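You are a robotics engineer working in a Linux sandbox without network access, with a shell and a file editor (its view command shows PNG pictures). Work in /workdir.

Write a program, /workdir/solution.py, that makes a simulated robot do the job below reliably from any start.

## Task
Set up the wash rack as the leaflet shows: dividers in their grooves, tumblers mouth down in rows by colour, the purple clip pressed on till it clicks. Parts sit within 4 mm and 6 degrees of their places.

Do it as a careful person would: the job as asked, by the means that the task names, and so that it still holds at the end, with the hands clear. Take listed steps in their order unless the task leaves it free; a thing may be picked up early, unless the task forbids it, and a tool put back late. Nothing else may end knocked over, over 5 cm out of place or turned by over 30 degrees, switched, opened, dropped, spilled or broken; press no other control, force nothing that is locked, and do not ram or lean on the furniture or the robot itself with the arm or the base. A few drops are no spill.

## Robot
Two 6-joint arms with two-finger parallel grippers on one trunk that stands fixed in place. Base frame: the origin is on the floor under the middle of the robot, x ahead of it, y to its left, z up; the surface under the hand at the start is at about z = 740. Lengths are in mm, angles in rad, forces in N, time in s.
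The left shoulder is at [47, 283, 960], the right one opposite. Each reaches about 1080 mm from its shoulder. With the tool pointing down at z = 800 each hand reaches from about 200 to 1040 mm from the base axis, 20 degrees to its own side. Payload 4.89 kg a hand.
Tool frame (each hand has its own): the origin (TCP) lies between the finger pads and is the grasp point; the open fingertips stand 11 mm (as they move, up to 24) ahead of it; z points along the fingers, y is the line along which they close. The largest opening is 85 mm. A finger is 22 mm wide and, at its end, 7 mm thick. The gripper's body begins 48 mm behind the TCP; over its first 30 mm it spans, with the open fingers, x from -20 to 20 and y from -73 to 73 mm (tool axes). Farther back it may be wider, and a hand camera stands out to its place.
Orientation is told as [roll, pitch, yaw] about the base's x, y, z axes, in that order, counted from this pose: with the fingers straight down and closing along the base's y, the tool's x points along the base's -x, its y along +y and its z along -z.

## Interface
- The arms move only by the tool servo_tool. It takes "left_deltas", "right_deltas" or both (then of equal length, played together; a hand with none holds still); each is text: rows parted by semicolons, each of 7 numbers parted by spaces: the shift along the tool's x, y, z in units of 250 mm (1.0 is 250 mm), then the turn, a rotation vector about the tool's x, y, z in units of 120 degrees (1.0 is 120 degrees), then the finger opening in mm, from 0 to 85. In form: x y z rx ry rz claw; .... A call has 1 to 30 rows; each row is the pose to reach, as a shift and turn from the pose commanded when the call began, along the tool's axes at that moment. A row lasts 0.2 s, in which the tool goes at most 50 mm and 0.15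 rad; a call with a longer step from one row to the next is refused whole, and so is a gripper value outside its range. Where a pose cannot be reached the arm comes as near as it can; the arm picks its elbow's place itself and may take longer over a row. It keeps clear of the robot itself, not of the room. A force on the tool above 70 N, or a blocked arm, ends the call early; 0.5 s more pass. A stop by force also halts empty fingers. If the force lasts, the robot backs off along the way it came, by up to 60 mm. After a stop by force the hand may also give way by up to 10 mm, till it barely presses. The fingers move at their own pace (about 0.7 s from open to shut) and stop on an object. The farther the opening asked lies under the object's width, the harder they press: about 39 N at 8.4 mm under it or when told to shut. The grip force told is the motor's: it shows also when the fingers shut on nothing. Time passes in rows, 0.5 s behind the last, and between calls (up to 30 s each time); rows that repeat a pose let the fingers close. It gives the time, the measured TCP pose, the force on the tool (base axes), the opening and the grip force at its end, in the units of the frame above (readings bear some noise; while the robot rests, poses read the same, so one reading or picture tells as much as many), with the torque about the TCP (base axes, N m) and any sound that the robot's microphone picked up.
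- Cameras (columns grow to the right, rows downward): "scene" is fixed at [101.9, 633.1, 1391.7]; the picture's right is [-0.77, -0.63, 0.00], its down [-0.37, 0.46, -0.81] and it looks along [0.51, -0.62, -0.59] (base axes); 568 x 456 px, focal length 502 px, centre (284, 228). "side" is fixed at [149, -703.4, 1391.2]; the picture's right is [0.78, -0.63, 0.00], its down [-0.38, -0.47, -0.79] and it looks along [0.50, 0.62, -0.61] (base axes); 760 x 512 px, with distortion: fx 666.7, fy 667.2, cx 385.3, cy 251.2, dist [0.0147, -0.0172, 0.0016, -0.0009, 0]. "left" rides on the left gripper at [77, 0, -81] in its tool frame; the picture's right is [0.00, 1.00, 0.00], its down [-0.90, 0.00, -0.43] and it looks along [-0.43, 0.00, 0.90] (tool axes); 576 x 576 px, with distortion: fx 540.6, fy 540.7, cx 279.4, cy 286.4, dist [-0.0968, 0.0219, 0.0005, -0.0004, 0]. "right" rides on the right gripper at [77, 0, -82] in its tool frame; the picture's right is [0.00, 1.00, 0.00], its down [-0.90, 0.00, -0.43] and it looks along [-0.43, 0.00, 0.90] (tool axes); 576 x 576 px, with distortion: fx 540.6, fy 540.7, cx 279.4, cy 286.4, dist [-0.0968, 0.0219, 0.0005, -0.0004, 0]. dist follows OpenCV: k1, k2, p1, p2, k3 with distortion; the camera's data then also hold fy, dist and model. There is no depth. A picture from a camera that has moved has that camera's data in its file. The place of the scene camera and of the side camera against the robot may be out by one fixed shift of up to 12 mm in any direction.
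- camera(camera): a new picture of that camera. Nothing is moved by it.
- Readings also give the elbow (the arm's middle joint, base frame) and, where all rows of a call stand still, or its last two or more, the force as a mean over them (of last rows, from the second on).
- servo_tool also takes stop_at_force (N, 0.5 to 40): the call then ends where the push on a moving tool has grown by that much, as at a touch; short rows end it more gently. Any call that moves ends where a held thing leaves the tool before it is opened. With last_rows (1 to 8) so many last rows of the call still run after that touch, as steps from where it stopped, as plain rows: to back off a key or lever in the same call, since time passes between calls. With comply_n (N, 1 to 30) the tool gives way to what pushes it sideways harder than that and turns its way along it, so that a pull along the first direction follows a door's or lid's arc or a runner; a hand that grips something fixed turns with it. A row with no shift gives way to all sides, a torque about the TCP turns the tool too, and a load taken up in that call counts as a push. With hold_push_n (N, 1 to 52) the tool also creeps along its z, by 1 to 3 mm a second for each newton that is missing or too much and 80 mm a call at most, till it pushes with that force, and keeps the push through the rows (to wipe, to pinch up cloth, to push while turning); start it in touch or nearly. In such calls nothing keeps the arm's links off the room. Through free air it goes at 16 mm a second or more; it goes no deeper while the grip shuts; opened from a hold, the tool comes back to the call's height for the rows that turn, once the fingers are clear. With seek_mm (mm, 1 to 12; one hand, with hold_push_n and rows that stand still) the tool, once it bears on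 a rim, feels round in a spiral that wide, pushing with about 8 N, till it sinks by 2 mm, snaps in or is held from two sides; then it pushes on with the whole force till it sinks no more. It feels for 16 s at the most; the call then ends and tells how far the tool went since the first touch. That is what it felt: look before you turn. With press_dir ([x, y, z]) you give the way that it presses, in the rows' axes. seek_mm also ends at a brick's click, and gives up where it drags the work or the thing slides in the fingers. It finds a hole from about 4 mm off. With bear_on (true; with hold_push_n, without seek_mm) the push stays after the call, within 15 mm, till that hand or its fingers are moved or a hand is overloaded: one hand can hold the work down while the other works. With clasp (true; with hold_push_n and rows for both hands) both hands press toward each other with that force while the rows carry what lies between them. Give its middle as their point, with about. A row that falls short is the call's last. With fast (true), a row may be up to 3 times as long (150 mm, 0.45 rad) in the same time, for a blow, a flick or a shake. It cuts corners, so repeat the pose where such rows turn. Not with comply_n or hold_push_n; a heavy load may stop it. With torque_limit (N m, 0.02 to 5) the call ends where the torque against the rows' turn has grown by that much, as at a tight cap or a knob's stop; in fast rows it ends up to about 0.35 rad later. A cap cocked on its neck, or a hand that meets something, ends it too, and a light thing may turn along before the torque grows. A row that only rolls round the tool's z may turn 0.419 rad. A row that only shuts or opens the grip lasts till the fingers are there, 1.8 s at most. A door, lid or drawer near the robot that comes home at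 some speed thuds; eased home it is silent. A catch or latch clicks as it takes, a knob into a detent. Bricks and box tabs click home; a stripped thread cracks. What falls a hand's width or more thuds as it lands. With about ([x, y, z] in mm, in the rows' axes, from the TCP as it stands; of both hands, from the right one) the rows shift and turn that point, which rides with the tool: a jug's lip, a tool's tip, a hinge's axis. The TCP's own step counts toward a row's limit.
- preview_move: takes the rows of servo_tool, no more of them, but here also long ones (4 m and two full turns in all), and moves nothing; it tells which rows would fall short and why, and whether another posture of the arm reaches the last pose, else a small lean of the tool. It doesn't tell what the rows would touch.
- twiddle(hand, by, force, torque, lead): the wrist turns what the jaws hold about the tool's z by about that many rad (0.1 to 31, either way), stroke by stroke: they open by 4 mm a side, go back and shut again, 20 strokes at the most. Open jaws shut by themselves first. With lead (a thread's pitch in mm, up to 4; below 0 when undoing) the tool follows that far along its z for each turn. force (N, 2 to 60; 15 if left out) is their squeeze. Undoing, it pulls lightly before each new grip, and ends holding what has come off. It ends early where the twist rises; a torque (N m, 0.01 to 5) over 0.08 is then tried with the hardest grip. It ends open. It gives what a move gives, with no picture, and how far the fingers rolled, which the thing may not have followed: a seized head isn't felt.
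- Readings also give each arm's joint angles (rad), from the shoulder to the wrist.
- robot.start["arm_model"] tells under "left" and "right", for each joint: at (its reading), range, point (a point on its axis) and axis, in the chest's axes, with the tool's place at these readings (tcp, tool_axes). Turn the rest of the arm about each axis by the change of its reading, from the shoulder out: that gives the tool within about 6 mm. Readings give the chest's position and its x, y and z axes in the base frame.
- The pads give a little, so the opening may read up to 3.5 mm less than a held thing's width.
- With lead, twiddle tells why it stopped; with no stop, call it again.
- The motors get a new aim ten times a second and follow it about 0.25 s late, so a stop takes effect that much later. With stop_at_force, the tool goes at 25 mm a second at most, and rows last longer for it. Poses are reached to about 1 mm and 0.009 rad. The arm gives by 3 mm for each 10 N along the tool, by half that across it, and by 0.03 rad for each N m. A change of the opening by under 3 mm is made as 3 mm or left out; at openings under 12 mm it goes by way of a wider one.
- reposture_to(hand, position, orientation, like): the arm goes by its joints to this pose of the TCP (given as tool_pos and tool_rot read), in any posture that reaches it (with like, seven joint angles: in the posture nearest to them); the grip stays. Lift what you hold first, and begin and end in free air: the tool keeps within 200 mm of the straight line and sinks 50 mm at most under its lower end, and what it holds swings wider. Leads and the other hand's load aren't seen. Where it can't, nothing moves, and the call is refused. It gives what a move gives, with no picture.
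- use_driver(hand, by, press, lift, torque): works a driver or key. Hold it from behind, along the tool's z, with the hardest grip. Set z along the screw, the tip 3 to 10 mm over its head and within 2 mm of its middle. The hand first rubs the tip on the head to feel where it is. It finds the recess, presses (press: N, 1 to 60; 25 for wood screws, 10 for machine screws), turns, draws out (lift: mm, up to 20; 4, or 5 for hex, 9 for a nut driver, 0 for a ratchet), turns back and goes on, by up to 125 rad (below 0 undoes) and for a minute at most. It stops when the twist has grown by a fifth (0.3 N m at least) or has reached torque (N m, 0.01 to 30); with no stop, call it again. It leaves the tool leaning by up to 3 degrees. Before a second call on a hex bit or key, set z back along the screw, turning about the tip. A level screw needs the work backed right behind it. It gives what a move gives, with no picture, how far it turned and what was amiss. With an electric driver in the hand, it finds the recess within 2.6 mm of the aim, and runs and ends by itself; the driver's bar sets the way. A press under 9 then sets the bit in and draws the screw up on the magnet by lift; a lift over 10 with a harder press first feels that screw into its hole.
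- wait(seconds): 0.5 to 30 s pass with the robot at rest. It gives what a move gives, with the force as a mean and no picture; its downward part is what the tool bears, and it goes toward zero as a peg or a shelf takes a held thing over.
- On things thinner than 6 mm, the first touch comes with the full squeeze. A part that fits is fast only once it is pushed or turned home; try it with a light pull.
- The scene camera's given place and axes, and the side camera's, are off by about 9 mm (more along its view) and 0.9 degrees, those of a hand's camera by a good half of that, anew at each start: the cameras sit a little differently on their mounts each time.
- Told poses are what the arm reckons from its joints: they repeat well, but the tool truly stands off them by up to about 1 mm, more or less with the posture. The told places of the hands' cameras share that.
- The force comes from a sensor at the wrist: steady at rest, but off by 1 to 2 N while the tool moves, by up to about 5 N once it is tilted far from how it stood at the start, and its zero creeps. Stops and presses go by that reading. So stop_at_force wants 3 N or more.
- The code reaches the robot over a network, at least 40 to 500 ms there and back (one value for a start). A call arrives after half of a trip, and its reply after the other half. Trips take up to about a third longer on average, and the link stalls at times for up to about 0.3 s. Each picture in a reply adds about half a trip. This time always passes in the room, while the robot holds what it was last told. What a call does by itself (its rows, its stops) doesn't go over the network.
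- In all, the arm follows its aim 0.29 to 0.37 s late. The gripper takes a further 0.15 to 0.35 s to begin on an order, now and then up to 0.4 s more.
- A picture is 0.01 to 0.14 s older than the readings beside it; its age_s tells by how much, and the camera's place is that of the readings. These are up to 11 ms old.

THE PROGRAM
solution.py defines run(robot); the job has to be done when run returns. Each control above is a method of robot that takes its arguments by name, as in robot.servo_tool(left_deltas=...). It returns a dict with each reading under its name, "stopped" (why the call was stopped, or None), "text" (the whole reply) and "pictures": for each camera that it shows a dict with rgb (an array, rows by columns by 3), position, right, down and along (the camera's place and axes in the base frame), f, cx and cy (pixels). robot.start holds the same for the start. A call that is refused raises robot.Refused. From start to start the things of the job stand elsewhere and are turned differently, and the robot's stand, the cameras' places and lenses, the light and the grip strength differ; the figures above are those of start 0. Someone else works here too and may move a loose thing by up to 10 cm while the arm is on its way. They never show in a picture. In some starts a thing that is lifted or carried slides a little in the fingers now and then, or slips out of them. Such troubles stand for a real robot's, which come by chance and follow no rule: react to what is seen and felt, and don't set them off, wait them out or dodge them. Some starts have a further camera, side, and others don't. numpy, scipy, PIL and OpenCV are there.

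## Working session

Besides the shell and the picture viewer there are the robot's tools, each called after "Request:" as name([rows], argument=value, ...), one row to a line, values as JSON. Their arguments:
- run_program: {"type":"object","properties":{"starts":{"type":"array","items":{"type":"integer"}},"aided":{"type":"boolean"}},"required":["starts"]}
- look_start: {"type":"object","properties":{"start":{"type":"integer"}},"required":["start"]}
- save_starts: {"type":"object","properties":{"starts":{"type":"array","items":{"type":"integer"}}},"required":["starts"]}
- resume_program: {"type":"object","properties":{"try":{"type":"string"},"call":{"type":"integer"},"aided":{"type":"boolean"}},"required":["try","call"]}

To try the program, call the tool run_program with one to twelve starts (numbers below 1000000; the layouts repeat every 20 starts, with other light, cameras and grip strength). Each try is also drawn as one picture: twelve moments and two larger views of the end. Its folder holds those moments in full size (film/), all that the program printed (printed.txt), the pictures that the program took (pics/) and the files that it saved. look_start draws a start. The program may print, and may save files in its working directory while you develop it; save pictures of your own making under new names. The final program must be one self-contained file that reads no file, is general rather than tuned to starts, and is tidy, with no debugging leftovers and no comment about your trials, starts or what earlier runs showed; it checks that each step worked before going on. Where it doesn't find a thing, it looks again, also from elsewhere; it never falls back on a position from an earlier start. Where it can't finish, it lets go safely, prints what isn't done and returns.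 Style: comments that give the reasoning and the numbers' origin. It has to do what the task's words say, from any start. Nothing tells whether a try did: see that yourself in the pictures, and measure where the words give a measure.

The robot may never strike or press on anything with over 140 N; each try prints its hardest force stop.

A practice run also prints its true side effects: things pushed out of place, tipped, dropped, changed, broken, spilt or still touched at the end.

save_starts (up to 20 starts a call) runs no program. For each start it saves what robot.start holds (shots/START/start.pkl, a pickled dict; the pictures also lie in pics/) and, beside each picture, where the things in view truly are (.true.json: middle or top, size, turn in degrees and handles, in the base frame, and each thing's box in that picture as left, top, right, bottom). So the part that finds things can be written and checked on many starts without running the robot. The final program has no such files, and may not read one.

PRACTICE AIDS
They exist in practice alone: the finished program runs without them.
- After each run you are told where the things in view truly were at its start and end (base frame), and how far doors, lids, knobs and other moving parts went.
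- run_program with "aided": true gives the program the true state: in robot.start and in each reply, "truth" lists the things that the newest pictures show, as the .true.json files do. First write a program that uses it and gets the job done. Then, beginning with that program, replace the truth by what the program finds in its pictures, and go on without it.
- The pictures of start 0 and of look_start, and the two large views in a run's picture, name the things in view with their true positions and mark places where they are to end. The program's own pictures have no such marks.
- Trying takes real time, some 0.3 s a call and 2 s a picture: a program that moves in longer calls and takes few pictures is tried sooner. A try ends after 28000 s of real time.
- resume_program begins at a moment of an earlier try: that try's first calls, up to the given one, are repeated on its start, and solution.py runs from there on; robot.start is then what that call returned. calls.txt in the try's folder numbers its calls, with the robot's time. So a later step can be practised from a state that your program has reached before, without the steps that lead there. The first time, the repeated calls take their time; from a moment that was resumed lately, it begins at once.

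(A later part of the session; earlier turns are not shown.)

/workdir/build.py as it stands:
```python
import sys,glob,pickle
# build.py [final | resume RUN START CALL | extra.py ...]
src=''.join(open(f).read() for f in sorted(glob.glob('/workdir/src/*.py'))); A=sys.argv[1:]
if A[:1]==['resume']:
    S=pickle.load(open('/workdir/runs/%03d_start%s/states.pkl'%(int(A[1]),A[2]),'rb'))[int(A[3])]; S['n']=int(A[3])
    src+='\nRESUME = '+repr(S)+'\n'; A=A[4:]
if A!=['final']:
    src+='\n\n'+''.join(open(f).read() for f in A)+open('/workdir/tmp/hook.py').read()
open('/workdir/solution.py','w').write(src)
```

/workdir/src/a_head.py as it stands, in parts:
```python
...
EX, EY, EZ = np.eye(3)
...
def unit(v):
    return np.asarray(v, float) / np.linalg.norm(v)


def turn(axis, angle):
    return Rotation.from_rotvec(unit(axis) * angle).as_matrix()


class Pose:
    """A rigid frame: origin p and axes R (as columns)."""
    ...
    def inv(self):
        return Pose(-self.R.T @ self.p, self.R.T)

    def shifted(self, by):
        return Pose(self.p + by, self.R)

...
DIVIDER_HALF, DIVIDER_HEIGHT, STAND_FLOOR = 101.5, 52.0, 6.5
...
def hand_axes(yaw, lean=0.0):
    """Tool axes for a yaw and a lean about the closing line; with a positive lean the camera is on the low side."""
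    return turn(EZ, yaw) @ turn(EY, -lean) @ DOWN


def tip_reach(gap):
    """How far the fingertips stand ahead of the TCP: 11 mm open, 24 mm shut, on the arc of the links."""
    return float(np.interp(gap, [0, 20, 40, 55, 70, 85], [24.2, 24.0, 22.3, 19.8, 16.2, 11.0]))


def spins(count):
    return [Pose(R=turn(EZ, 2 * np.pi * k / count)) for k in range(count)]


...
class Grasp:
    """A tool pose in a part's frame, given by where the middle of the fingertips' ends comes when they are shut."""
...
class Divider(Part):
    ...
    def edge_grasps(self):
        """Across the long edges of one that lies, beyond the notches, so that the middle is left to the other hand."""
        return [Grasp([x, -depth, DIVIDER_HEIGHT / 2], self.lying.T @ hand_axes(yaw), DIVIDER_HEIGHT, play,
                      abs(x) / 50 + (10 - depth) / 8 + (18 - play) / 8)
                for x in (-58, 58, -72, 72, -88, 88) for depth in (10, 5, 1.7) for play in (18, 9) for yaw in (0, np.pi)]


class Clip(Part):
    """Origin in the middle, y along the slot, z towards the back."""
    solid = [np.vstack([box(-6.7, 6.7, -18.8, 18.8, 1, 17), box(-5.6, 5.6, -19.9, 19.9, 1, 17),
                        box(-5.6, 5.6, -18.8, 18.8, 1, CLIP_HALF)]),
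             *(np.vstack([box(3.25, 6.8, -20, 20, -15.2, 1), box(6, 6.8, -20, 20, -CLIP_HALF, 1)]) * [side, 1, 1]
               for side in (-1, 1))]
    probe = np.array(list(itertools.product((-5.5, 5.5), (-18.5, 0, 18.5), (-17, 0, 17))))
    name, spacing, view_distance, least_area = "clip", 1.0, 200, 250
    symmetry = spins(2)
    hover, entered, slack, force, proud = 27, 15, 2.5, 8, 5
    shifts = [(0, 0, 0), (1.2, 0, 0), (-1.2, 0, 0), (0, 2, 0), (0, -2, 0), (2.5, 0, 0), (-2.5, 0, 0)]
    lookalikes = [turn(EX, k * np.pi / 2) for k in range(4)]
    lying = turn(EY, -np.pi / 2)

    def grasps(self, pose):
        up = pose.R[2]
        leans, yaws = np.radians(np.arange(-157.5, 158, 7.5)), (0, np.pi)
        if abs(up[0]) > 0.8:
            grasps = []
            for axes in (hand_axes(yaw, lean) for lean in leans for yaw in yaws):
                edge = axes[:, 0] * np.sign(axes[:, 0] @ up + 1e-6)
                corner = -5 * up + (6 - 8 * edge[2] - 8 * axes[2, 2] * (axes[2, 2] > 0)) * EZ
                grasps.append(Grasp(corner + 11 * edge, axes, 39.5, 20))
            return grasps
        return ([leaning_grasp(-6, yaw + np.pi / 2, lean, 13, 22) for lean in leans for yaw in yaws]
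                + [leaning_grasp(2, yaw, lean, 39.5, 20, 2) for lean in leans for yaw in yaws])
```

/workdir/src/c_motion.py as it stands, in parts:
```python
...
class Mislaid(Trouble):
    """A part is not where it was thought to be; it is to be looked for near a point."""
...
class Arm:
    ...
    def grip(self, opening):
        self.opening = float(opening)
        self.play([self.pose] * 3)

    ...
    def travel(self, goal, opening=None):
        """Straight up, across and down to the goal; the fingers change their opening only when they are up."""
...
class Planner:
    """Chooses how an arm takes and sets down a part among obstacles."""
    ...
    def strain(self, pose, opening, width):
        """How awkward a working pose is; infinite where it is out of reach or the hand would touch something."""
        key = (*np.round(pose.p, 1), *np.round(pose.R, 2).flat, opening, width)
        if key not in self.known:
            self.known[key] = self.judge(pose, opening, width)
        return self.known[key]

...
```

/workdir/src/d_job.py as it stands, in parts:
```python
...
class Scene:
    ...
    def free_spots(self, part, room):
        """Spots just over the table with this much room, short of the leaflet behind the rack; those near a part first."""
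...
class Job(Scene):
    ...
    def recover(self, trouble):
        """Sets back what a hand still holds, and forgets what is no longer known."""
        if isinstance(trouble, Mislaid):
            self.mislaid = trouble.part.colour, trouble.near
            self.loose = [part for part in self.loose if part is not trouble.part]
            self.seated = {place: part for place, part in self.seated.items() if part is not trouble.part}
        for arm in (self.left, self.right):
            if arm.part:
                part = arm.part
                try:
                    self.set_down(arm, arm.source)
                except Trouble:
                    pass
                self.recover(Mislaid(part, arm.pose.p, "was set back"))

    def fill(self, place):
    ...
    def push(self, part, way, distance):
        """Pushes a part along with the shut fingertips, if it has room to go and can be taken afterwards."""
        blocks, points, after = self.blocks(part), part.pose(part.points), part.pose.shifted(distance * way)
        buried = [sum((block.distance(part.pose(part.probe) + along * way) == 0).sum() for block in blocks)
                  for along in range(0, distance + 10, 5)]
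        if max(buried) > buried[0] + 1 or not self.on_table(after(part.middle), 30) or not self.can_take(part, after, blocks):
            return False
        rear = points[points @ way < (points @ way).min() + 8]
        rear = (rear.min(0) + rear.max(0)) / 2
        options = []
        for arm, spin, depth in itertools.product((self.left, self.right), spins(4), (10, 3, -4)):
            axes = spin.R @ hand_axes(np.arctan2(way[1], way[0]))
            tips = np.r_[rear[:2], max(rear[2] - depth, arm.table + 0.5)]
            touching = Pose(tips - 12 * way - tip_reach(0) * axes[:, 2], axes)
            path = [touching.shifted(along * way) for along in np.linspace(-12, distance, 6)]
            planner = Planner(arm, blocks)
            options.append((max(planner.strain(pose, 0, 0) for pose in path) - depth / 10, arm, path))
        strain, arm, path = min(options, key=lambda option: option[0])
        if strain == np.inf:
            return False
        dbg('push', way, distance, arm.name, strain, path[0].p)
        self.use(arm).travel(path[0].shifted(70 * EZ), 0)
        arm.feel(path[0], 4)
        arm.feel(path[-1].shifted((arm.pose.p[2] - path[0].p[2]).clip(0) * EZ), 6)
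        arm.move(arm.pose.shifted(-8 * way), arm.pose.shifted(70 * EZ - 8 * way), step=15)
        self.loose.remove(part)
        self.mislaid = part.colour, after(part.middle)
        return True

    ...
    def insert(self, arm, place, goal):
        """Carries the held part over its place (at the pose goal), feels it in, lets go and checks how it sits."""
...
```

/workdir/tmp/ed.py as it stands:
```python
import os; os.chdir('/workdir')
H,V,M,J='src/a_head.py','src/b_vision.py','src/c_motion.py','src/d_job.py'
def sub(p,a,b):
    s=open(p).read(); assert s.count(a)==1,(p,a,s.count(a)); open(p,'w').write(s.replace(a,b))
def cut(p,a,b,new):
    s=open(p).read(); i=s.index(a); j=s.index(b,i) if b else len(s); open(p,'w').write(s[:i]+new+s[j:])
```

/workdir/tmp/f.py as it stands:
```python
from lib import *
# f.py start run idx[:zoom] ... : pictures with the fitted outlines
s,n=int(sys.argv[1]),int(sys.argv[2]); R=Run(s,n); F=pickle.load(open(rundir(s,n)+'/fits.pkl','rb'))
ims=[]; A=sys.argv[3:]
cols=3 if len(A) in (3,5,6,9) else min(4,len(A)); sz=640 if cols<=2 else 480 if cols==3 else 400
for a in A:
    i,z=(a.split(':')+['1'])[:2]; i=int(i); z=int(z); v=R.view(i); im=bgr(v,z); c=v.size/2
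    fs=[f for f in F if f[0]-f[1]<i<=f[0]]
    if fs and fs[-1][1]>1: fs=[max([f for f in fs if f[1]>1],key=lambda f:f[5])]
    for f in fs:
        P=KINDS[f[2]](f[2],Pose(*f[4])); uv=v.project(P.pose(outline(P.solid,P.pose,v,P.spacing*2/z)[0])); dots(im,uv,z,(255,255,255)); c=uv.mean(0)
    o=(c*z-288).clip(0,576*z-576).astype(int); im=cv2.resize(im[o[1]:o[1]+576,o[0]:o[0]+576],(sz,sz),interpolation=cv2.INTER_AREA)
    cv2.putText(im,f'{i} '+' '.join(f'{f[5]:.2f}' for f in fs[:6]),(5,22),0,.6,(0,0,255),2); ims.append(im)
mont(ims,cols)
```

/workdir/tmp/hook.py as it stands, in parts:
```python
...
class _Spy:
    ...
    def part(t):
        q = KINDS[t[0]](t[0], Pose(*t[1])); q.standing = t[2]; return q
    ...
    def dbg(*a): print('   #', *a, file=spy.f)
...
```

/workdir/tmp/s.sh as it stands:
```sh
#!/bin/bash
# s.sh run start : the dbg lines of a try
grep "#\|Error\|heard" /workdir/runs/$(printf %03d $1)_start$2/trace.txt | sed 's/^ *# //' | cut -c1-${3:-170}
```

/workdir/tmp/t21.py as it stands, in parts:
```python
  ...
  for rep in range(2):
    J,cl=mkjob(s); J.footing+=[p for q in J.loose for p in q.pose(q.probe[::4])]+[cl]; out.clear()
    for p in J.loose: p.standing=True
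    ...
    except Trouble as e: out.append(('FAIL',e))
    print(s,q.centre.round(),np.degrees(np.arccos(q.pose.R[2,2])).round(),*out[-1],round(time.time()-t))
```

```bash
cd /workdir/tmp && sed -i 's/    J,cl=mkjob(s); J.footing/    if len(LAY[s][1])<13: continue\n    J,cl=mkjob(s); J.footing/' t21.py && (python t21.py t 0 > t.txt 2>&1 & python t21.py f 0 > f.txt 2>&1 & python t21.py l 0 > l.txt 2>&1; wait); cut -c1-130 t.txt; echo; cut -c1-100 f.txt | grep -v "hand over"; grep -c "hand over" f.txt; echo; cut -c1-110 l.txt
```

```text
0 [ 498. -315.  765.] 95.0 shift red 5.33 [ 0.81  0.24 -0.54] [ 0.61 -0.   -0.79] [537.98 244.62 741.5 ] [0. 0. 1.] 1
0 [ 502. -437.  765.] 95.0 shift red 7.14 [ 0.21  0.02 -0.98] [ 0.5   0.86 -0.13] [ 501.73 -436.74  741.5 ] [0. 0. 1.] 0
3 [ 570. -389.  765.] 95.0 shift red 4.33 [ 0.57  0.01 -0.82] [ 0.43  0.75 -0.5 ] [ 670.25 -369.26  741.5 ] [0. 0. 1.] 1
3 [ 536. -262.  765.] 95.0 shift red 4.19 [ 0.26 -0.62 -0.74] [ 0.69  0.4  -0.61] [576.39 217.74 741.5 ] [0. 0. 1.] 2
4 [ 594. -358.  765.] 95.0 shift red 8.72 [-0.36 -0.28 -0.89] [ 0.8   0.46 -0.38] [ 613.78 -338.1   741.5 ] [0. 0. 1.] 1
4 [ 618. -249.  765.] 95.0 shift red 9.95 [ 0.2   0.27 -0.94] [-0.   -0.97 -0.26] [617.62 270.71 741.5 ] [0. 0. 1.] 1
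5 [ 556. -277.  765.] 95.0 shift red 8.9 [-0.26  0.38 -0.89] [ 0.92 -0.   -0.38] [496.37 283.24 741.5 ] [0. 0. 1.] 1
5 [ 504. -203.  765.] 95.0 shift red 5.37 [ 0.44  0.11 -0.89] [ 0.8  -0.46 -0.38] [ 503.74 -182.91  741.5 ] [0. 0. 1.] 0
6 [ 743. -401.  765.] 95.0 shift red 6.38 [-0.29  0.35 -0.89] [ 0.8   0.46 -0.38] [642.86  78.88 741.5 ] [0. 0. 1.] 0
6 [ 737. -188.  765.] 95.0 shift red 1.99 [ 0.28 -0.12 -0.95] [ 0.22  0.22 -0.95] [ 607.05 -218.76  770.16] [ 1.    0.   -0.08] 11
7 [ 649. -298.  765.] 95.0 shift red 4.22 [ 0.7   0.3  -0.65] [ 0.61 -0.35 -0.71] [689.04 261.77 741.5 ] [0. 0. 1.] 1
7 [ 644. -169.  765.] 95.0 shift red 0.97 [ 0.31  0.   -0.95] [ 0.22  0.22 -0.95] [653.95 300.42 770.16] [ 1.    0.   -0.08] 7
8 [ 612. -425.  765.] 95.0 shift red 4.18 [ 0.71  0.27 -0.65] [ 0.35  0.61 -0.71] [ 552.19 -344.75  741.5 ] [0. 0. 1.] 1
8 [ 555. -303.  765.] 95.0 shift red 5.15 [-0.25 -0.18 -0.95] [ 0.22 -0.22 -0.95] [504.62   7.2  770.16] [ 1.    0.   -0.08] 6
9 [ 594. -313.  765.] 95.0 shift red 7.1 [-0.   -0.57 -0.82] [ 0.75  0.43 -0.5 ] [533.65 -13.49 741.5 ] [0. 0. 1.] 1
9 [ 517. -467.  765.] 95.0 shift red 5.9 [ 0.45  0.09 -0.89] [ 0.8   0.46 -0.38] [ 596.88 -447.32  741.5 ] [0. 0. 1.] 0
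10 [ 704. -424.  765.] 95.0 shift red 0.08 [ 0.05  0.02 -1.  ] [ 0.05 -0.   -1.  ] [541.49  15.68 770.16] [ 1.    0.   -0.08] 7
10 [ 687. -254.  765.] 95.0 shift red 0.04 [ 0.  0. -1.] [ 0.  0. -1.] [ 729.23 -418.84  741.5 ] [0. 0. 1.] 13
11 [ 564. -187.  765.] 95.0 shift red 4.19 [ 0.74  0.18 -0.65] [ 0.61 -0.35 -0.71] [624.34 232.79 741.5 ] [0. 0. 1.] 0
11 [ 595. -312.  765.] 95.0 shift red 8.32 [-0.08 -0.19 -0.98] [ 0.    0.99 -0.13] [ 714.58 -351.8   741.5 ] [0. 0. 1.] 1
12 [ 541. -362.  765.] 95.0 shift red 2.04 [-0.05 -0.01 -1.  ] [-0.04 -0.04 -1.  ] [ 511.73 -111.83  770.16] [ 1.    0.   -0.08] 7
12 [ 631. -332.  765.] 95.0 shift red 0.16 [ 0.08  0.02 -1.  ] [ 0.06 -0.06 -1.  ] [ 701.73 -402.34  770.16] [ 1.    0.   -0.08] 8
14 [ 486. -257.  765.] 95.0 shift red 7.11 [ 0.41  0.2  -0.89] [ 0.    0.92 -0.38] [ 686.43 -356.64  741.5 ] [0. 0. 1.] 0
14 [ 592. -139.  765.] 95.0 shift red 4.13 [ 0.68  0.35 -0.65] [ 0.35 -0.61 -0.71] [ 492.12 -219.43  741.5 ] [0. 0. 1.] 1
16 [ 626. -295.  765.] 95.0 shift red 2.97 [ 0.02 -0.18 -0.98] [-0.   -0.18 -0.98] [ 585.54 -252.3   770.16] [ 1.    0.   -0.08] 2
16 [ 580. -224.  765.] 95.0 shift red 1.25 [ 0.05  0.06 -1.  ] [ 0.06 -0.06 -1.  ] [ 609.9  -174.01  770.16] [ 1.    0.   -0.08] 6
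17 [ 606. -320.  765.] 95.0 shift red 0.15 [ 0.04  0.03 -1.  ] [ 0.05 -0.   -1.  ] [563.25 140.35 770.16] [ 1.    0.   -0.08] 5
17 [ 610. -488.  765.] 95.0 shift red 6.21 [-0.2   0.41 -0.89] [ 0.92 -0.   -0.38] [ 649.75 -448.08  741.5 ] [0. 0. 1.] 0
18 [ 383. -357.  765.] 95.0 shift red 0.89 [-0.09 -0.15 -0.98] [ 0.13 -0.13 -0.98] [512.73 212.96 770.16] [ 1.    0.   -0.08] 3
18 [ 563. -349.  765.] 95.0 shift red 5.3 [ 0.68 -0.35 -0.65] [ 0.61 -0.35 -0.71] [542.67 190.52 741.5 ] [0. 0. 1.] 0

6 [1018.  260.  742.] 90.0 FAIL the blue divider cannot be taken where it lies 1
6 [907. 501. 742.] 90.0 FAIL the blue divider cannot be taken where it lies 1
7 [884. 226. 742.] 90.0 FAIL the blue divider cannot be taken where it lies 1
10 [968. 165. 742.] 90.0 FAIL the blue divider cannot be taken where it lies 1
26

0 [697. 289. 759.] 63.0 push [-0.97 -0.23  0.  ] 35 left 2.868414804555599 [817.63 316.9  787.34] 0
0 [676. 392. 762.] 57.0 plan blue 7.03 left [ 0.19 -0.81 -0.55] [ 0.  0. -1.] [ 0.    0.   63.16] 28 0
3 [742. 279. 765.] 49.0 push [-1.   -0.04  0.  ] 35 left 0.991137669145671 [866.53 284.35 792.87] 1
3 [734. 379. 767.] 41.0 plan blue 3.65 left [ 0.02 -0.65 -0.76] [ 0.  0. -1.] [ 0.    0.   46.16] 28 1
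4 [768. 457. 765.] 48.0 push [-0.99 -0.12 -0.  ] 35 left 0.8858923684750721 [891.95 471.86 793.16] 2
4 [780. 314. 772.] 21.0 plan blue 4.34 left [-0.04  0.36 -0.93] [ 0.  0. -1.] [ 0.    0.   63.16] 28 1
5 [693. 472. 766.] 44.0 plan blue 6.3 left [-0.08 -0.71 -0.7 ] [ 0.16 -0.19 -0.97] [ 5.98 -0.   55.41] 28 0
5 [651. 372. 760.] 61.0 push [-0.89  0.45  0.  ] 35 left 2.260026193424254 [762.07 316.34 788.33] 0
6 [879. 331. 763.] 53.0 FAIL the blue divider cannot be taken where it lies 4
6 [880. 385. 772.] 19.0 plan blue 3.98 left [ 0.01  0.32 -0.95] [ 0.  0. -1.] [ 0.    0.   63.16] 28 0
7 [870. 305. 772.] 20.0 plan blue 3.99 left [ 0.06  0.33 -0.94] [ 0.  0. -1.] [ 0.    0.   63.16] 28 0
7 [882. 437. 765.] 47.0 plan blue 5.21 left [-0.13 -0.71 -0.69] [ 0.  0. -1.] [ 0.    0.   56.16] 28 0
8 [758. 424. 768.] 37.0 push [ 1.   -0.08  0.  ] 35 left 0.6234119110468543 [633.5  434.07 796.59] 1
8 [743. 307. 758.] 66.0 FAIL the blue divider cannot be taken where it lies 1
9 [688. 188. 769.] 33.0 push [-0.91  0.41  0.  ] 35 left 1.8236129481377512 [801.7  137.22 797.62] 1
9 [721. 231. 758.] 65.0 push [-0.9   0.43  0.  ] 35 left 3.4198341014514915 [833.33 178.32 786.69] 0
10 [797. 275. 769.] 36.0 push [-0.97 -0.23 -0.  ] 35 left 0.6359446349122958 [917.81 302.43 796.74] 1
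10 [766. 371. 765.] 48.0 push [-0.97 -0.22 -0.  ] 35 left 0.9147945737995357 [887.57 398.85 792.96] 1
11 [799. 310. 768.] 39.0 push [-0.96 -0.29  0.  ] 35 left 0.685511639315596 [917.94 346.17 795.94] 1
11 [775. 403. 761.] 59.0 plan blue 7.57 left [ 0.25 -0.82 -0.52] [ 0.  0. -1.] [ 0.    0.   63.16] 28 0
12 [674. 239. 763.] 53.0 push [ 0.86 -0.5  -0.  ] 100 right 1.22910630086295 [566.96 301.12 791.18] 1
12 [730. 325. 767.] 43.0 plan blue 5.7 left [-0.12 -0.69 -0.71] [ 0.23 -0.1  -0.97] [ 5.98 -0.   55.41] 28 0
14 [724. 388. 762.] 57.0 push [-0.99 -0.12 -0.  ] 35 left 1.7928389236243443 [847.59 402.61 789.71] 1
14 [723. 444. 771.] 26.0 push [0.99 0.12 0.  ] 35 left 2.1697424849622737 [599.44 428.37 792.06] 1
16 [774. 397. 765.] 47.0 push [-0.98  0.21  0.  ] 35 left 1.1105662023927345 [895.3  370.37 793.33] 1
16 [791. 468. 768.] 39.0 push [ 0.98 -0.21  0.  ] 35 left 0.6892707075985786 [668.98 493.89 795.82] 1
17 [763. 246. 764.] 50.0 push [-0.99  0.12 -0.  ] 35 left 1.0754851640795318 [886.53 231.45 792.46] 2
17 [781. 349. 762.] 57.0 push [ 0.99 -0.13  0.  ] 60 left 1.5230802747387853 [657.97 365.59 789.76] 1
18 [715. 181. 771.] 24.0 plan blue 8.74 left [ 0.07  0.41 -0.91] [ 0.  0. -1.] [-70.     0.    63.16] 28 0
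18 [737. 288. 766.] 44.0 push [-0.98  0.2  -0.  ] 35 left 1.0625136254541316 [858.83 262.71 787.48] 2
```

```bash
cd /workdir && python - <<'E'
import sys; sys.path.insert(0,'/workdir/tmp')
from ed import *
cut(H,"        return [Grasp([x, -depth, DIVIDER_HEIGHT / 2]","\n\nclass Clip",'''        return [Grasp([x, 11 * np.sin(abs(lean)) - depth, DIVIDER_HEIGHT / 2], self.lying.T @ hand_axes(yaw, lean),
                      DIVIDER_HEIGHT, play, abs(x) / 50 + (10 - depth) / 8 + (18 - play) / 8 + 10 * abs(lean))
                for x in (-58, 58, -72, 72, -88, 88) for depth in (10, 5, 1.7) for play in (18, 9)
                for yaw in (0, np.pi) for lean in (0, -0.15, 0.15, -0.3, 0.3)]
''')
cut(J,"        for arm, spin, depth in itertools.product(","        strain, arm, path = min(",'''        for arm in (self.left, self.right):
            planner, out = Planner(arm, blocks), unit((rear - arm.base) * [1, 1, 0])
            for lean, spin, depth in itertools.product((0, 0.25, 0.5), spins(4), (10, 3, -4)):
                axes = turn(np.cross(out, EZ), lean) @ spin.R @ hand_axes(np.arctan2(way[1], way[0]))
                tips = np.r_[rear[:2], max(rear[2] - depth, arm.table + 0.5) + np.abs(axes[2, :2]) @ (11, 7)]
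                touching = Pose(tips - 12 * way - tip_reach(0) * axes[:, 2], axes)
                path = [touching.shifted(along * way) for along in np.linspace(-12, distance, 6)]
                options.append((max(planner.strain(pose, 0, 0) for pose in path) - depth / 10, arm, path))
''')
E
cd tmp; (python t21.py f 0 > f.txt 2>&1 & python t21.py l 0 > l.txt 2>&1; wait); cut -c1-100 f.txt | grep -v "hand over"; grep -c "hand over" f.txt; echo; cut -c1-110 l.txt | grep "^[68] \|FAIL"
```

```text
6 [1018.  260.  742.] 90.0 FAIL the blue divider cannot be taken where it lies 1
6 [907. 501. 742.] 90.0 FAIL the blue divider cannot be taken where it lies 1
7 [884. 226. 742.] 90.0 push [ 0.97 -0.25 -0.  ] 35 left -0.7781602597154794 [763.82 256.65 764.7 ] 
10 [968. 165. 742.] 90.0 FAIL the blue divider cannot be taken where it lies 0
26

6 [879. 331. 763.] 53.0 push [-1.    0.03 -0.  ] 60 left 1.586505086802005 [997.86 327.39 792.48] 2
6 [880. 385. 772.] 19.0 plan blue 3.98 left [ 0.01  0.32 -0.95] [ 0.  0. -1.] [ 0.    0.   63.16] 28 0
8 [758. 424. 768.] 37.0 push [ 1.   -0.08  0.  ] 35 left 0.6234119110468543 [633.5  434.07 796.59] 1
8 [743. 307. 758.] 66.0 push [ 1.   -0.08 -0.  ] 35 left 2.4712736950325747 [608.03 319.59 788.84] 1
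```

```bash
cd /workdir/tmp && sed -e 's/^    print(s,q.centre/    if out[-1][0]=="FAIL":\n        print(J.rack.p,q.pose.R[:,0],[min(b.distance(q.pose(q.probe)).min() for b in bl) for bl in (rack_blocks(J.rack),J.blocks(q)[7:])],[(a.name,len(Planner(a,J.blocks(q)).picks(q.pose,q.edge_grasps())),len(Planner(a,[]).picks(q.pose,q.edge_grasps())),bool(Planner(a,J.blocks(q)).carry(q,Pose((650,0,940),turn(EZ,np.pi*(a is J.left))@turn(EX,np.pi\/4)),J.goals(q,place)))) for a in (J.left,J.right)])\n    if 0: print(s,q.centre/' t21.py > t22.py; python t22.py f 0
```

```text
[838.3   68.66 740.  ] [-0.56 -0.83  0.  ] [np.float64(23.634176118286632), np.float64(16.61565636332358)] [('left', 0, 0, True), ('right', 0, 0, False)]
[838.3   68.66 740.  ] [1.   0.04 0.  ] [np.float64(273.4134323887474), np.float64(24.21298312853071)] [('left', 84, 84, True), ('right', 0, 0, False)]
[782.11  30.71 740.  ] [-0.96 -0.27  0.  ] [np.float64(3.392605386689695), np.float64(45.296432269902205)] [('left', 0, 40, True), ('right', 0, 0, True)]
```

```bash
cd /workdir && cat > tmp/inj.py <<'E'
# practice only: drops one part on purpose, and ends the try once that step is done
INJ = dict(kind=Divider, done=False)
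_take = Job.take
def _take_and_drop(J, arm, part, grasp):
    src = part.pose
    _take(J, arm, part, grasp)
    if isinstance(part, INJ['kind']) and not INJ['done']:
        INJ['done'] = len(J.seated) + 1
        rng = np.random.default_rng(int(abs(J.rack.p[0] * 1000 + arm.fix[0] * 1e4)))
        mode = rng.choice(list(MODES))
        if mode == 'B': P = src * Pose((rng.normal() * 5, rng.choice([-1, 1]) * rng.uniform(12, 28), rng.uniform(20, 70)), turn(EZ, rng.normal() * .05))
        if mode == 'A': P = src * Pose((0, 0, rng.uniform(60, 100)), turn(EZ, rng.normal() * .15) @ turn(EY, rng.normal() * .1))
        if mode == 'C': P = Pose(J.free_spots(part, 50)[0] + 70 * EZ, src.R @ turn(EX, rng.choice([-.3, .3])))
        if mode == 'D': P = Pose(J.rack.p + np.r_[rng.normal(size=2) * 50, 106], src.R)
        if mode == 'T': P = Pose(src.p + np.r_[rng.normal(size=2) * 8, 95], turn(turn(EZ, rng.uniform(0, 7))[0], rng.uniform(.25, .45)) @ src.R)
        dbg('INJECT', mode, P.p)
        arm.travel(P * arm.held.inv()); arm.part = None; arm.grip(min(85, grasp.width + 25))
        raise Mislaid(part, arm.pose.p, 'was dropped for practice')
Job.take = _take_and_drop
_ns = Job.next_step
Job.next_step = lambda J: None if INJ['done'] and len(J.seated) >= INJ['done'] else _ns(J)
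E
echo "MODES='ABBCC'" > tmp/m.py; python build.py tmp/inj.py tmp/m.py && python -c "import solution"
```

```text
(no output)
```

Request:
run_program(starts=[0,1,2,3,4,5,8,9])

```text
start 0: the program ran to its end; ended at 143 s after 73 calls; force stops 0; side effects: none; picture: runs/015_start0/film.png
truly, at the start (base frame, mm): 
truly, at the end (base frame, mm): 
Trying again: the blue divider was dropped for practice
Not done: blue divider, yellow divider, yellow divider, purple clip, red tumbler, red tumbler, red tumbler, green tumbler, green tumbler, green tumbler, orange tumbler, orange tumbler, orange tumbler, the clip's click

start 1: the program ran to its end; ended at 1082 s after 584 calls; force stops 0; side effects: none; picture: runs/015_start1/film.png
truly, at the start (base frame, mm): 
truly, at the end (base frame, mm): 
Trying again: the blue divider was dropped for practice
Trying again: the blue divider slipped out of the hand
Trying again: the blue divider does not go in
Trying again: the blue divider does not go in
Trying again: the blue divider does not go in
Trying again: the blue divider does not go in
Trying again: the blue divider does not go in
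Trying again: the blue divider does not go in
Trying again: the blue divider does not go in
Trying again: the blue divider slipped out of the hand
Trying again: the blue divider does not go in
Trying again: the blue divider does not go in
Trying again: the blue divider does not go in
Trying again: the blue divider does not go in
Not done: blue divider, blue divider, yellow divider, yellow divider, purple clip, red tumbler, red tumbler, red tumbler, green tumbler, green tumbler, green tumbler, orange tumbler, orange tumbler, orange tumbler, the clip's click

start 2: the program ran to its end; ended at 171 s after 71 calls; force stops 0; side effects: none; picture: runs/015_start2/film.png
truly, at the start (base frame, mm): 
truly, at the end (base frame, mm): 
Trying again: the blue divider was dropped for practice
Not done: blue divider, yellow divider, yellow divider, purple clip, red tumbler, red tumbler, red tumbler, green tumbler, green tumbler, green tumbler, orange tumbler, orange tumbler, orange tumbler, the clip's click

start 3: the program ran to its end; ended at 138 s after 70 calls; force stops 0; side effects: none; picture: runs/015_start3/film.png
truly, at the start (base frame, mm): 
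truly, at the end (base frame, mm): 
Trying again: the blue divider was dropped for practice
Not done: blue divider, yellow divider, yellow divider, purple clip, red tumbler, red tumbler, red tumbler, green tumbler, green tumbler, green tumbler, orange tumbler, orange tumbler, orange tumbler, the clip's click

start 4: the program ran to its end; ended at 185 s after 105 calls; force stops 0; side effects: none; picture: runs/015_start4/film.png
truly, at the start (base frame, mm): 
truly, at the end (base frame, mm): 
Trying again: the blue divider slipped out of the hand
Trying again: the blue divider slipped out of the hand
Trying again: the blue divider was dropped for practice
Not done: blue divider, yellow divider, yellow divider, purple clip, red tumbler, red tumbler, red tumbler, green tumbler, green tumbler, green tumbler, orange tumbler, orange tumbler, orange tumbler, the clip's click

start 5: the program ran to its end; ended at 129 s after 71 calls; force stops 0; side effects: none; picture: runs/015_start5/film.png
truly, at the start (base frame, mm): 
truly, at the end (base frame, mm): 
Trying again: the blue divider was dropped for practice
Not done: blue divider, yellow divider, yellow divider, purple clip, red tumbler, red tumbler, red tumbler, green tumbler, green tumbler, green tumbler, orange tumbler, orange tumbler, orange tumbler, the clip's click

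start 8: the program ran to its end; ended at 180 s after 84 calls; force stops 0; side effects: none; picture: runs/015_start8/film.png
truly, at the start (base frame, mm): 
truly, at the end (base frame, mm): 
Trying again: the blue divider was dropped for practice
Not done: blue divider, yellow divider, yellow divider, purple clip, red tumbler, red tumbler, red tumbler, green tumbler, green tumbler, green tumbler, orange tumbler, orange tumbler, orange tumbler, the clip's click

start 9: the program ran to its end; ended at 157 s after 72 calls; force stops 0; side effects: none; picture: runs/015_start9/film.png
truly, at the start (base frame, mm): 
truly, at the end (base frame, mm): 
Trying again: the blue divider was dropped for practice
Not done: blue divider, yellow divider, yellow divider, purple clip, red tumbler, red tumbler, red tumbler, green tumbler, green tumbler, green tumbler, orange tumbler, orange tumbler, orange tumbler, the clip's click
```

```bash
cd /workdir; for s in 0 2 3 4 5 8 9; do echo "== $s"; tmp/s.sh 15 $s 150 | grep -v "^rack\|^cal\|^nubs\|^stock" ; done; echo == 1; tmp/s.sh 15 1 150 | grep -v "^rack\|^cal\|^nubs\|^stock" | head -50
```

```text
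== 0
plan blue 100.21 left [ 0.  0. -1.] [ 0.  0. -1.] [ 0.    0.   46.16] 28
aim [ 0.73  0.36 -0.21] 0.88
INJECT A [667.32 397.46 820.88]
TROUBLE the blue divider was dropped for practice
hunt blue [664.7  397.8  739.09] [array([655., 398., 769.])]
locate (array([668.  , 398.03, 771.4 ]), array([-0.,  0.,  1.]), array([ 1.  ,  0.04, -0.  ])) 0.9116117850953206
plan blue 0.24 left [-0. -0. -1.] [ 0.  0. -1.] [ 0.    0.   46.16] 28
aim [ 0.08  0.05 -0.  ] 0.93
seat (0, 0, 0) [ 0.3  -0.11  3.37]
placed blue [-1.35 -0.78  0.52] 0.93
== 2
plan blue 100.21 left [ 0.  0. -1.] [ 0.  0. -1.] [ 0.    0.   46.16] 28
aim [ 1.1   0.6  -0.25] 0.74
INJECT C [566.07 127.68 810.9 ]
TROUBLE the blue divider was dropped for practice
hunt blue [568.9 114.9 739.4] [array([542., 149., 769.])]
locate (array([561.37, 150.45, 767.9 ]), array([ 0.03, -0.35,  0.94]), array([0.99, 0.1 , 0.03])) 0.6908752327746741
plan blue 0.41 left [ 0.07 -0.34 -0.94] [ 0.  0. -1.] [ 0.    0.   46.16] 28
aim [0.21 0.14 0.15] 0.96
seat (0, 0, 0) [0.11 0.03 4.66]
placed blue [-0.27 -0.43 -1.01] 0.91
== 3
plan blue 100.29 left [ 0.  0. -1.] [ 0.  0. -1.] [ 0.    0.   46.16] 28
aim [0.03 0.66 0.02] 0.83
INJECT A [736.75 386.68 823.15]
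TROUBLE the blue divider was dropped for practice
hunt blue [740.9  386.3  739.04] [array([726., 387., 769.])]
locate (array([737.64, 386.82, 771.07]), array([0., 0., 1.]), array([-1.  , -0.03,  0.  ])) 0.9425182481751825
plan blue 0.29 left [ 0. -0. -1.] [ 0.  0. -1.] [ 0.    0.   46.16] 28
aim [-0.1   0.32  0.07] 0.83
seat (0, 0, 0) [ 0.12 -0.32 -0.62]
placed blue [-0.07 -0.45 -0.62] 0.87
== 4
plan blue 100.33 left [ 0.  0. -1.] [ 0.  0. -1.] [ 0.    0.   46.16] 28
aim [ 0.38 -0.03 -0.2 ] 0.83
TROUBLE the blue divider slipped out of the hand
hunt blue [771.   449.7  739.16] [array([759., 449., 769.])]
locate (array([770.8 , 450.21, 771.93]), array([-0.,  0.,  1.]), array([-0.99, -0.12, -0.  ])) 0.9416590701914311
plan blue 0.34 left [ 0. -0. -1.] [ 0.  0. -1.] [ 0.    0.   46.16] 28
aim [-0.01 -0.34 -0.24] 0.93
TROUBLE the blue divider slipped out of the hand
hunt blue [770.8  450.5  739.16] [array([760., 449., 769.])]
locate (array([770.89, 449.63, 772.14]), array([-0.,  0.,  1.]), array([-0.99, -0.12, -0.  ])) 0.9325432999088423
plan blue 0.33 left [-0. -0. -1.] [ 0.  0. -1.] [ 0.    0.   46.16] 28
aim [-0.03  0.2  -0.35] 0.85
INJECT B [760.46 463.74 768.09]
TROUBLE the blue divider was dropped for practice
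hunt blue [760.7  463.8  739.16] [array([732., 490., 769.])]
locate (array([755.75, 496.42, 742.  ]), array([0.  , 1.  , 0.01]), array([-0.99, -0.11,  0.  ])) 0.8891352549889135
plan blue 100.49 left [ 0.  0. -1.] [ 0.  0. -1.] [ 0.    0.   46.16] 28
aim [-0.1   0.04 -0.27] 0.93
seat (0, 0, 0) [0.95 0.21 1.43]
placed blue [ 0.07  0.78 -1.37] 0.85
== 5
plan blue 100.27 left [ 0.  0. -1.] [ 0.  0. -1.] [ 0.    0.   46.16] 28
aim [ 0.57 -0.07 -0.12] 0.89
INJECT C [578.02 279.74 810.73]
TROUBLE the blue divider was dropped for practice
hunt blue [573.6  266.9  739.23] [array([574., 274., 769.])]
locate (array([575.46, 272.57, 776.4 ]), array([0.31, 0.93, 0.18]), array([ 0.91, -0.29,  0.31])) 0.8371907422186752
plan blue 100.41 left [ 0.  0. -1.] [ 0.  0. -1.] [ 0.    0.   46.16] 28
aim [ 0.62 -0.04 -0.29] 0.92
seat (0, 0, 0) [0.5  0.16 6.41]
placed blue [-0.5  -0.04  0.27] 0.9
== 8
plan blue 100.21 left [ 0.  0. -1.] [ 0.  0. -1.] [ 0.    0.   46.16] 28
aim [ 0.66  0.32 -0.24] 0.89
INJECT B [757.91 394.14 787.65]
TROUBLE the blue divider was dropped for practice
hunt blue [757.6  394.7  738.63] [array([749., 398., 769.])]
locate (array([757.65, 394.44, 770.8 ]), array([-0.  , -0.01,  1.  ]), array([ 1.  , -0.04, -0.  ])) 0.769455252918288
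hunt yellow [664.76 383.68 738.63] [array([749., 376., 769.])]
locate (array([761.71, 371.75, 771.01]), array([ 0., -0.,  1.]), array([-1.  ,  0.08,  0.  ])) 0.7417943107221007
plan blue 6.03 left [-0. -0. -1.] [ 0.  0. -1.] [-55.     0.    46.16] 17
aim [0.06 0.47 0.03] 0.89
seat (0, 0, 0) [ 0.13 -0.45 -0.03]
placed blue [ 0.04 -0.62 -0.47] 0.93
== 9
plan blue 100.23 left [ 0.  0. -1.] [ 0.  0. -1.] [ 0.    0.   46.16] 28
aim [-0.2   0.27 -0.12] 0.95
INJECT B [742.59 268.83 771.63]
TROUBLE the blue divider was dropped for practice
hunt blue [742.6  269.   737.97] [array([730., 275., 768.])]
locate (array([742.11, 269.78, 765.65]), array([0., 0., 1.]), array([-0.9 ,  0.43,  0.  ])) 0.9778296382730455
plan blue 0.13 left [ 0.  0. -1.] [ 0.  0. -1.] [ 0.    0.   46.16] 28
aim [ 0.22  0.28 -0.1 ] 1.0
seat (0, 0, 0) [-0.84  0.36  4.04]
placed blue [ 0.13  0.51 -0.05] 0.9
== 1
plan blue 100.42 left [ 0.  0. -1.] [ 0.  0. -1.] [ 0.    0.   46.16] 28
aim [ 0.44  0.33 -0.21] 0.86
INJECT C [612.62 240.5  809.73]
TROUBLE the blue divider was dropped for practice
hunt blue [619.5  229.1  738.23] [array([595., 258., 768.])]
locate (array([605.  , 259.4 , 776.04]), array([ 0.06, -0.68,  0.73]), array([0.97, 0.22, 0.06])) 0.8049403747870528
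plan blue 1.89 left [ 0.19 -0.66 -0.73] [ 0.  0. -1.] [ 0.    0.   46.16] 28
aim [-0.26  0.24  0.08] 0.97
TROUBLE the blue divider slipped out of the hand
hunt blue [681.9   27.1  738.23] [array([721.,  42., 768.])]
locate (array([712.37,  38.04, 777.76]), array([-0.31, -0.95, -0.02]), array([-0.43, -0.85, -0.31])) 0.7183570829840737
plan blue 102.98 left [ 0.  0. -1.] [ 0.  0. -1.] [ 0.    0.   63.16] 28
aim [ 0.07  0.   -0.24] 0.93
seat (0, 0, 0) [ 0.53  0.28 55.36]
seat (2.5, 0, 0) [-1.66  0.37 28.66]
seat (-2.5, 0, 0) [ 2.9   0.52 26.96]
seat (5, 0, 0) [-4.38 -0.05 29.36]
seat (-5, 0, 0) [ 3.29  1.06 32.56]
TROUBLE the blue divider does not go in
hunt blue [762.4  293.7  738.49] [array([766., 294., 768.])]
locate (array([773.78, 300.14, 771.09]), array([0., 0., 1.]), array([-0.87, -0.5 ,  0.  ])) 0.9428571428571428
plan blue 2.92 left [ 0.  0. -1.] [ 0.  0. -1.] [ 0.    0.   63.16] 28
aim [ 0.02  0.15 -0.13] 0.9
seat (0, 0, 0) [ 0.37  0.46 57.48]
seat (2.5, 0, 0) [ 2.7   0.33 27.68]
seat (-2.5, 0, 0) [-1.92  0.73 29.08]
seat (5, 0, 0) [ 4.84  0.55 27.18]
seat (-5, 0, 0) [-4.34  0.81 29.68]
TROUBLE the blue divider does not go in
hunt blue [775.1  300.   738.49] [array([780., 302., 768.])]
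locate (array([789.  , 309.23, 771.27]), array([0., 0., 1.]), array([-0.86, -0.5 ,  0.  ])) 0.920303605313093
plan blue 2.9 left [-0. -0. -1.] [ 0.  0. -1.] [ 0.    0.   63.16] 28
aim [ 0.07  0.29 -0.08] 0.87
seat (0, 0, 0) [ 0.58 -0.28 56.6 ]
seat (2.5, 0, 0) [ 2.85  0.79 46.7 ]
seat (-2.5, 0, 0) [-1.8   0.39 29.2 ]
seat (5, 0, 0) [ 4.38  0.23 27.1 ]
seat (-5, 0, 0) [-4.76  0.88 29.9 ]
TROUBLE the blue divider does not go in
hunt blue [788.7  310.3  738.49] [array([795., 310., 768.])]
locate (array([803.85, 317.2 , 771.01]), array([0., 0., 1.]), array([-0.86, -0.5 ,  0.  ])) 0.9670631290027447
plan blue 2.86 left [ 0.  0. -1.] [ 0.  0. -1.] [ 0.    0.   63.16] 28
aim [-0.42 -0.02 -0.06] 0.95
seat (0, 0, 0) [ 0.39  0.79 28.27]
seat (2.5, 0, 0) [ 2.59  0.24 27.57]
seat (-2.5, 0, 0) [-2.34  0.84 28.97]
seat (5, 0, 0) [ 5.    0.59 27.07]
seat (-5, 0, 0) [-3.64  0.96 29.37]
TROUBLE the blue divider does not go in
hunt blue [804.3  316.6  738.49] [array([810., 318., 768.])]
```

```bash
cd /workdir/tmp; grep -n "PIC\|#" ../runs/015_start1/trace.txt | sed -n 28,50p | cut -c1-110; grep -B8 -m1 "slipped" ../runs/015_start1/trace.txt | cut -c1-260;  python f.py 1 15 16 17 18 19 21 22 23 25
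```

```text
56:   # INJECT C [612.62 240.5  809.73]
59:   # TROUBLE the blue divider was dropped for practice
63:49 PIC 17 left
64:   # hunt blue [619.5  229.1  738.23] [array([595., 258., 768.])]
66:51 PIC 18 left
68:53 PIC 19 left
70:55 PIC 20 left
71:   # locate (array([605.  , 259.4 , 776.04]), array([ 0.06, -0.68,  0.73]), array([0.97, 0.22, 0.06])) 0.80
73:57 PIC 21 left
74:   # stock [('blue', [764.0, 292.0], 0.98), ('yellow', [735.0, 341.0], 0.99), ('yellow', [787.0, 251.0], 0.
75:   # plan blue 1.89 left [ 0.19 -0.66 -0.73] [ 0.  0. -1.] [ 0.    0.   46.16] 28
77:59 PIC 22 left
78:   # aim [-0.26  0.24  0.08] 0.97
85:   # TROUBLE the blue divider slipped out of the hand
88:67 PIC 23 left
89:   # hunt blue [681.9   27.1  738.23] [array([721.,  42., 768.])]
91:69 PIC 24 left
93:71 PIC 25 left
95:73 PIC 26 left
96:   # locate (array([712.37,  38.04, 777.76]), array([-0.31, -0.95, -0.02]), array([-0.43, -0.85, -0.31])) 0
98:75 PIC 27 left
99:   # stock [('blue', [763.0, 294.0], 1.0), ('yellow', [733.0, 340.0], 0.98), ('yellow', [787.0, 251.0], 0.6
100:   # plan blue 102.98 left [ 0.  0. -1.] [ 0.  0. -1.] [ 0.    0.   63.16] 28
59 PIC 22 left
   # aim [-0.26  0.24  0.08] 0.97
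60 102.8 servo l [597.4, 299.3, 819.8] [-0.757, -0.061, 0.225] F [-1.4, -0.5, 1.0] gap 28.1 0.1  
61 104.0 servo l [596.5, 300.3, 820.1] [-0.75, -0.066, 0.217] F [-0.9, -0.5, 0.8] gap 28.1 0.1  
62 106.7 servo l [600.6, 272.5, 791.4] [-0.758, -0.061, 0.215] F [-1.1, -0.5, 1.3] gap 28.1 0.1 {'stop_at_force': 5} 
63 108.7 servo l [600.5, 272.7, 791.4] [-0.758, -0.061, 0.217] F [-1.3, 0.0, 1.2] gap 4.1 20.7  
64 111.4 servo l [600.4, 272.6, 885.5] [-0.756, -0.061, 0.214] F [-0.7, -0.4, 0.1] gap 4.1 20.6  
65 115.0 servo l [681.9, 27.1, 891.0] [0.003, 0.002, 1.085] F [-0.4, 0.1, 0.3] gap 0.0 18.0  ['stopped in row 16 (left hand): the held thing left the tool; the commanded pose is now the measured one']
   # TROUBLE the blue divider slipped out of the hand
```

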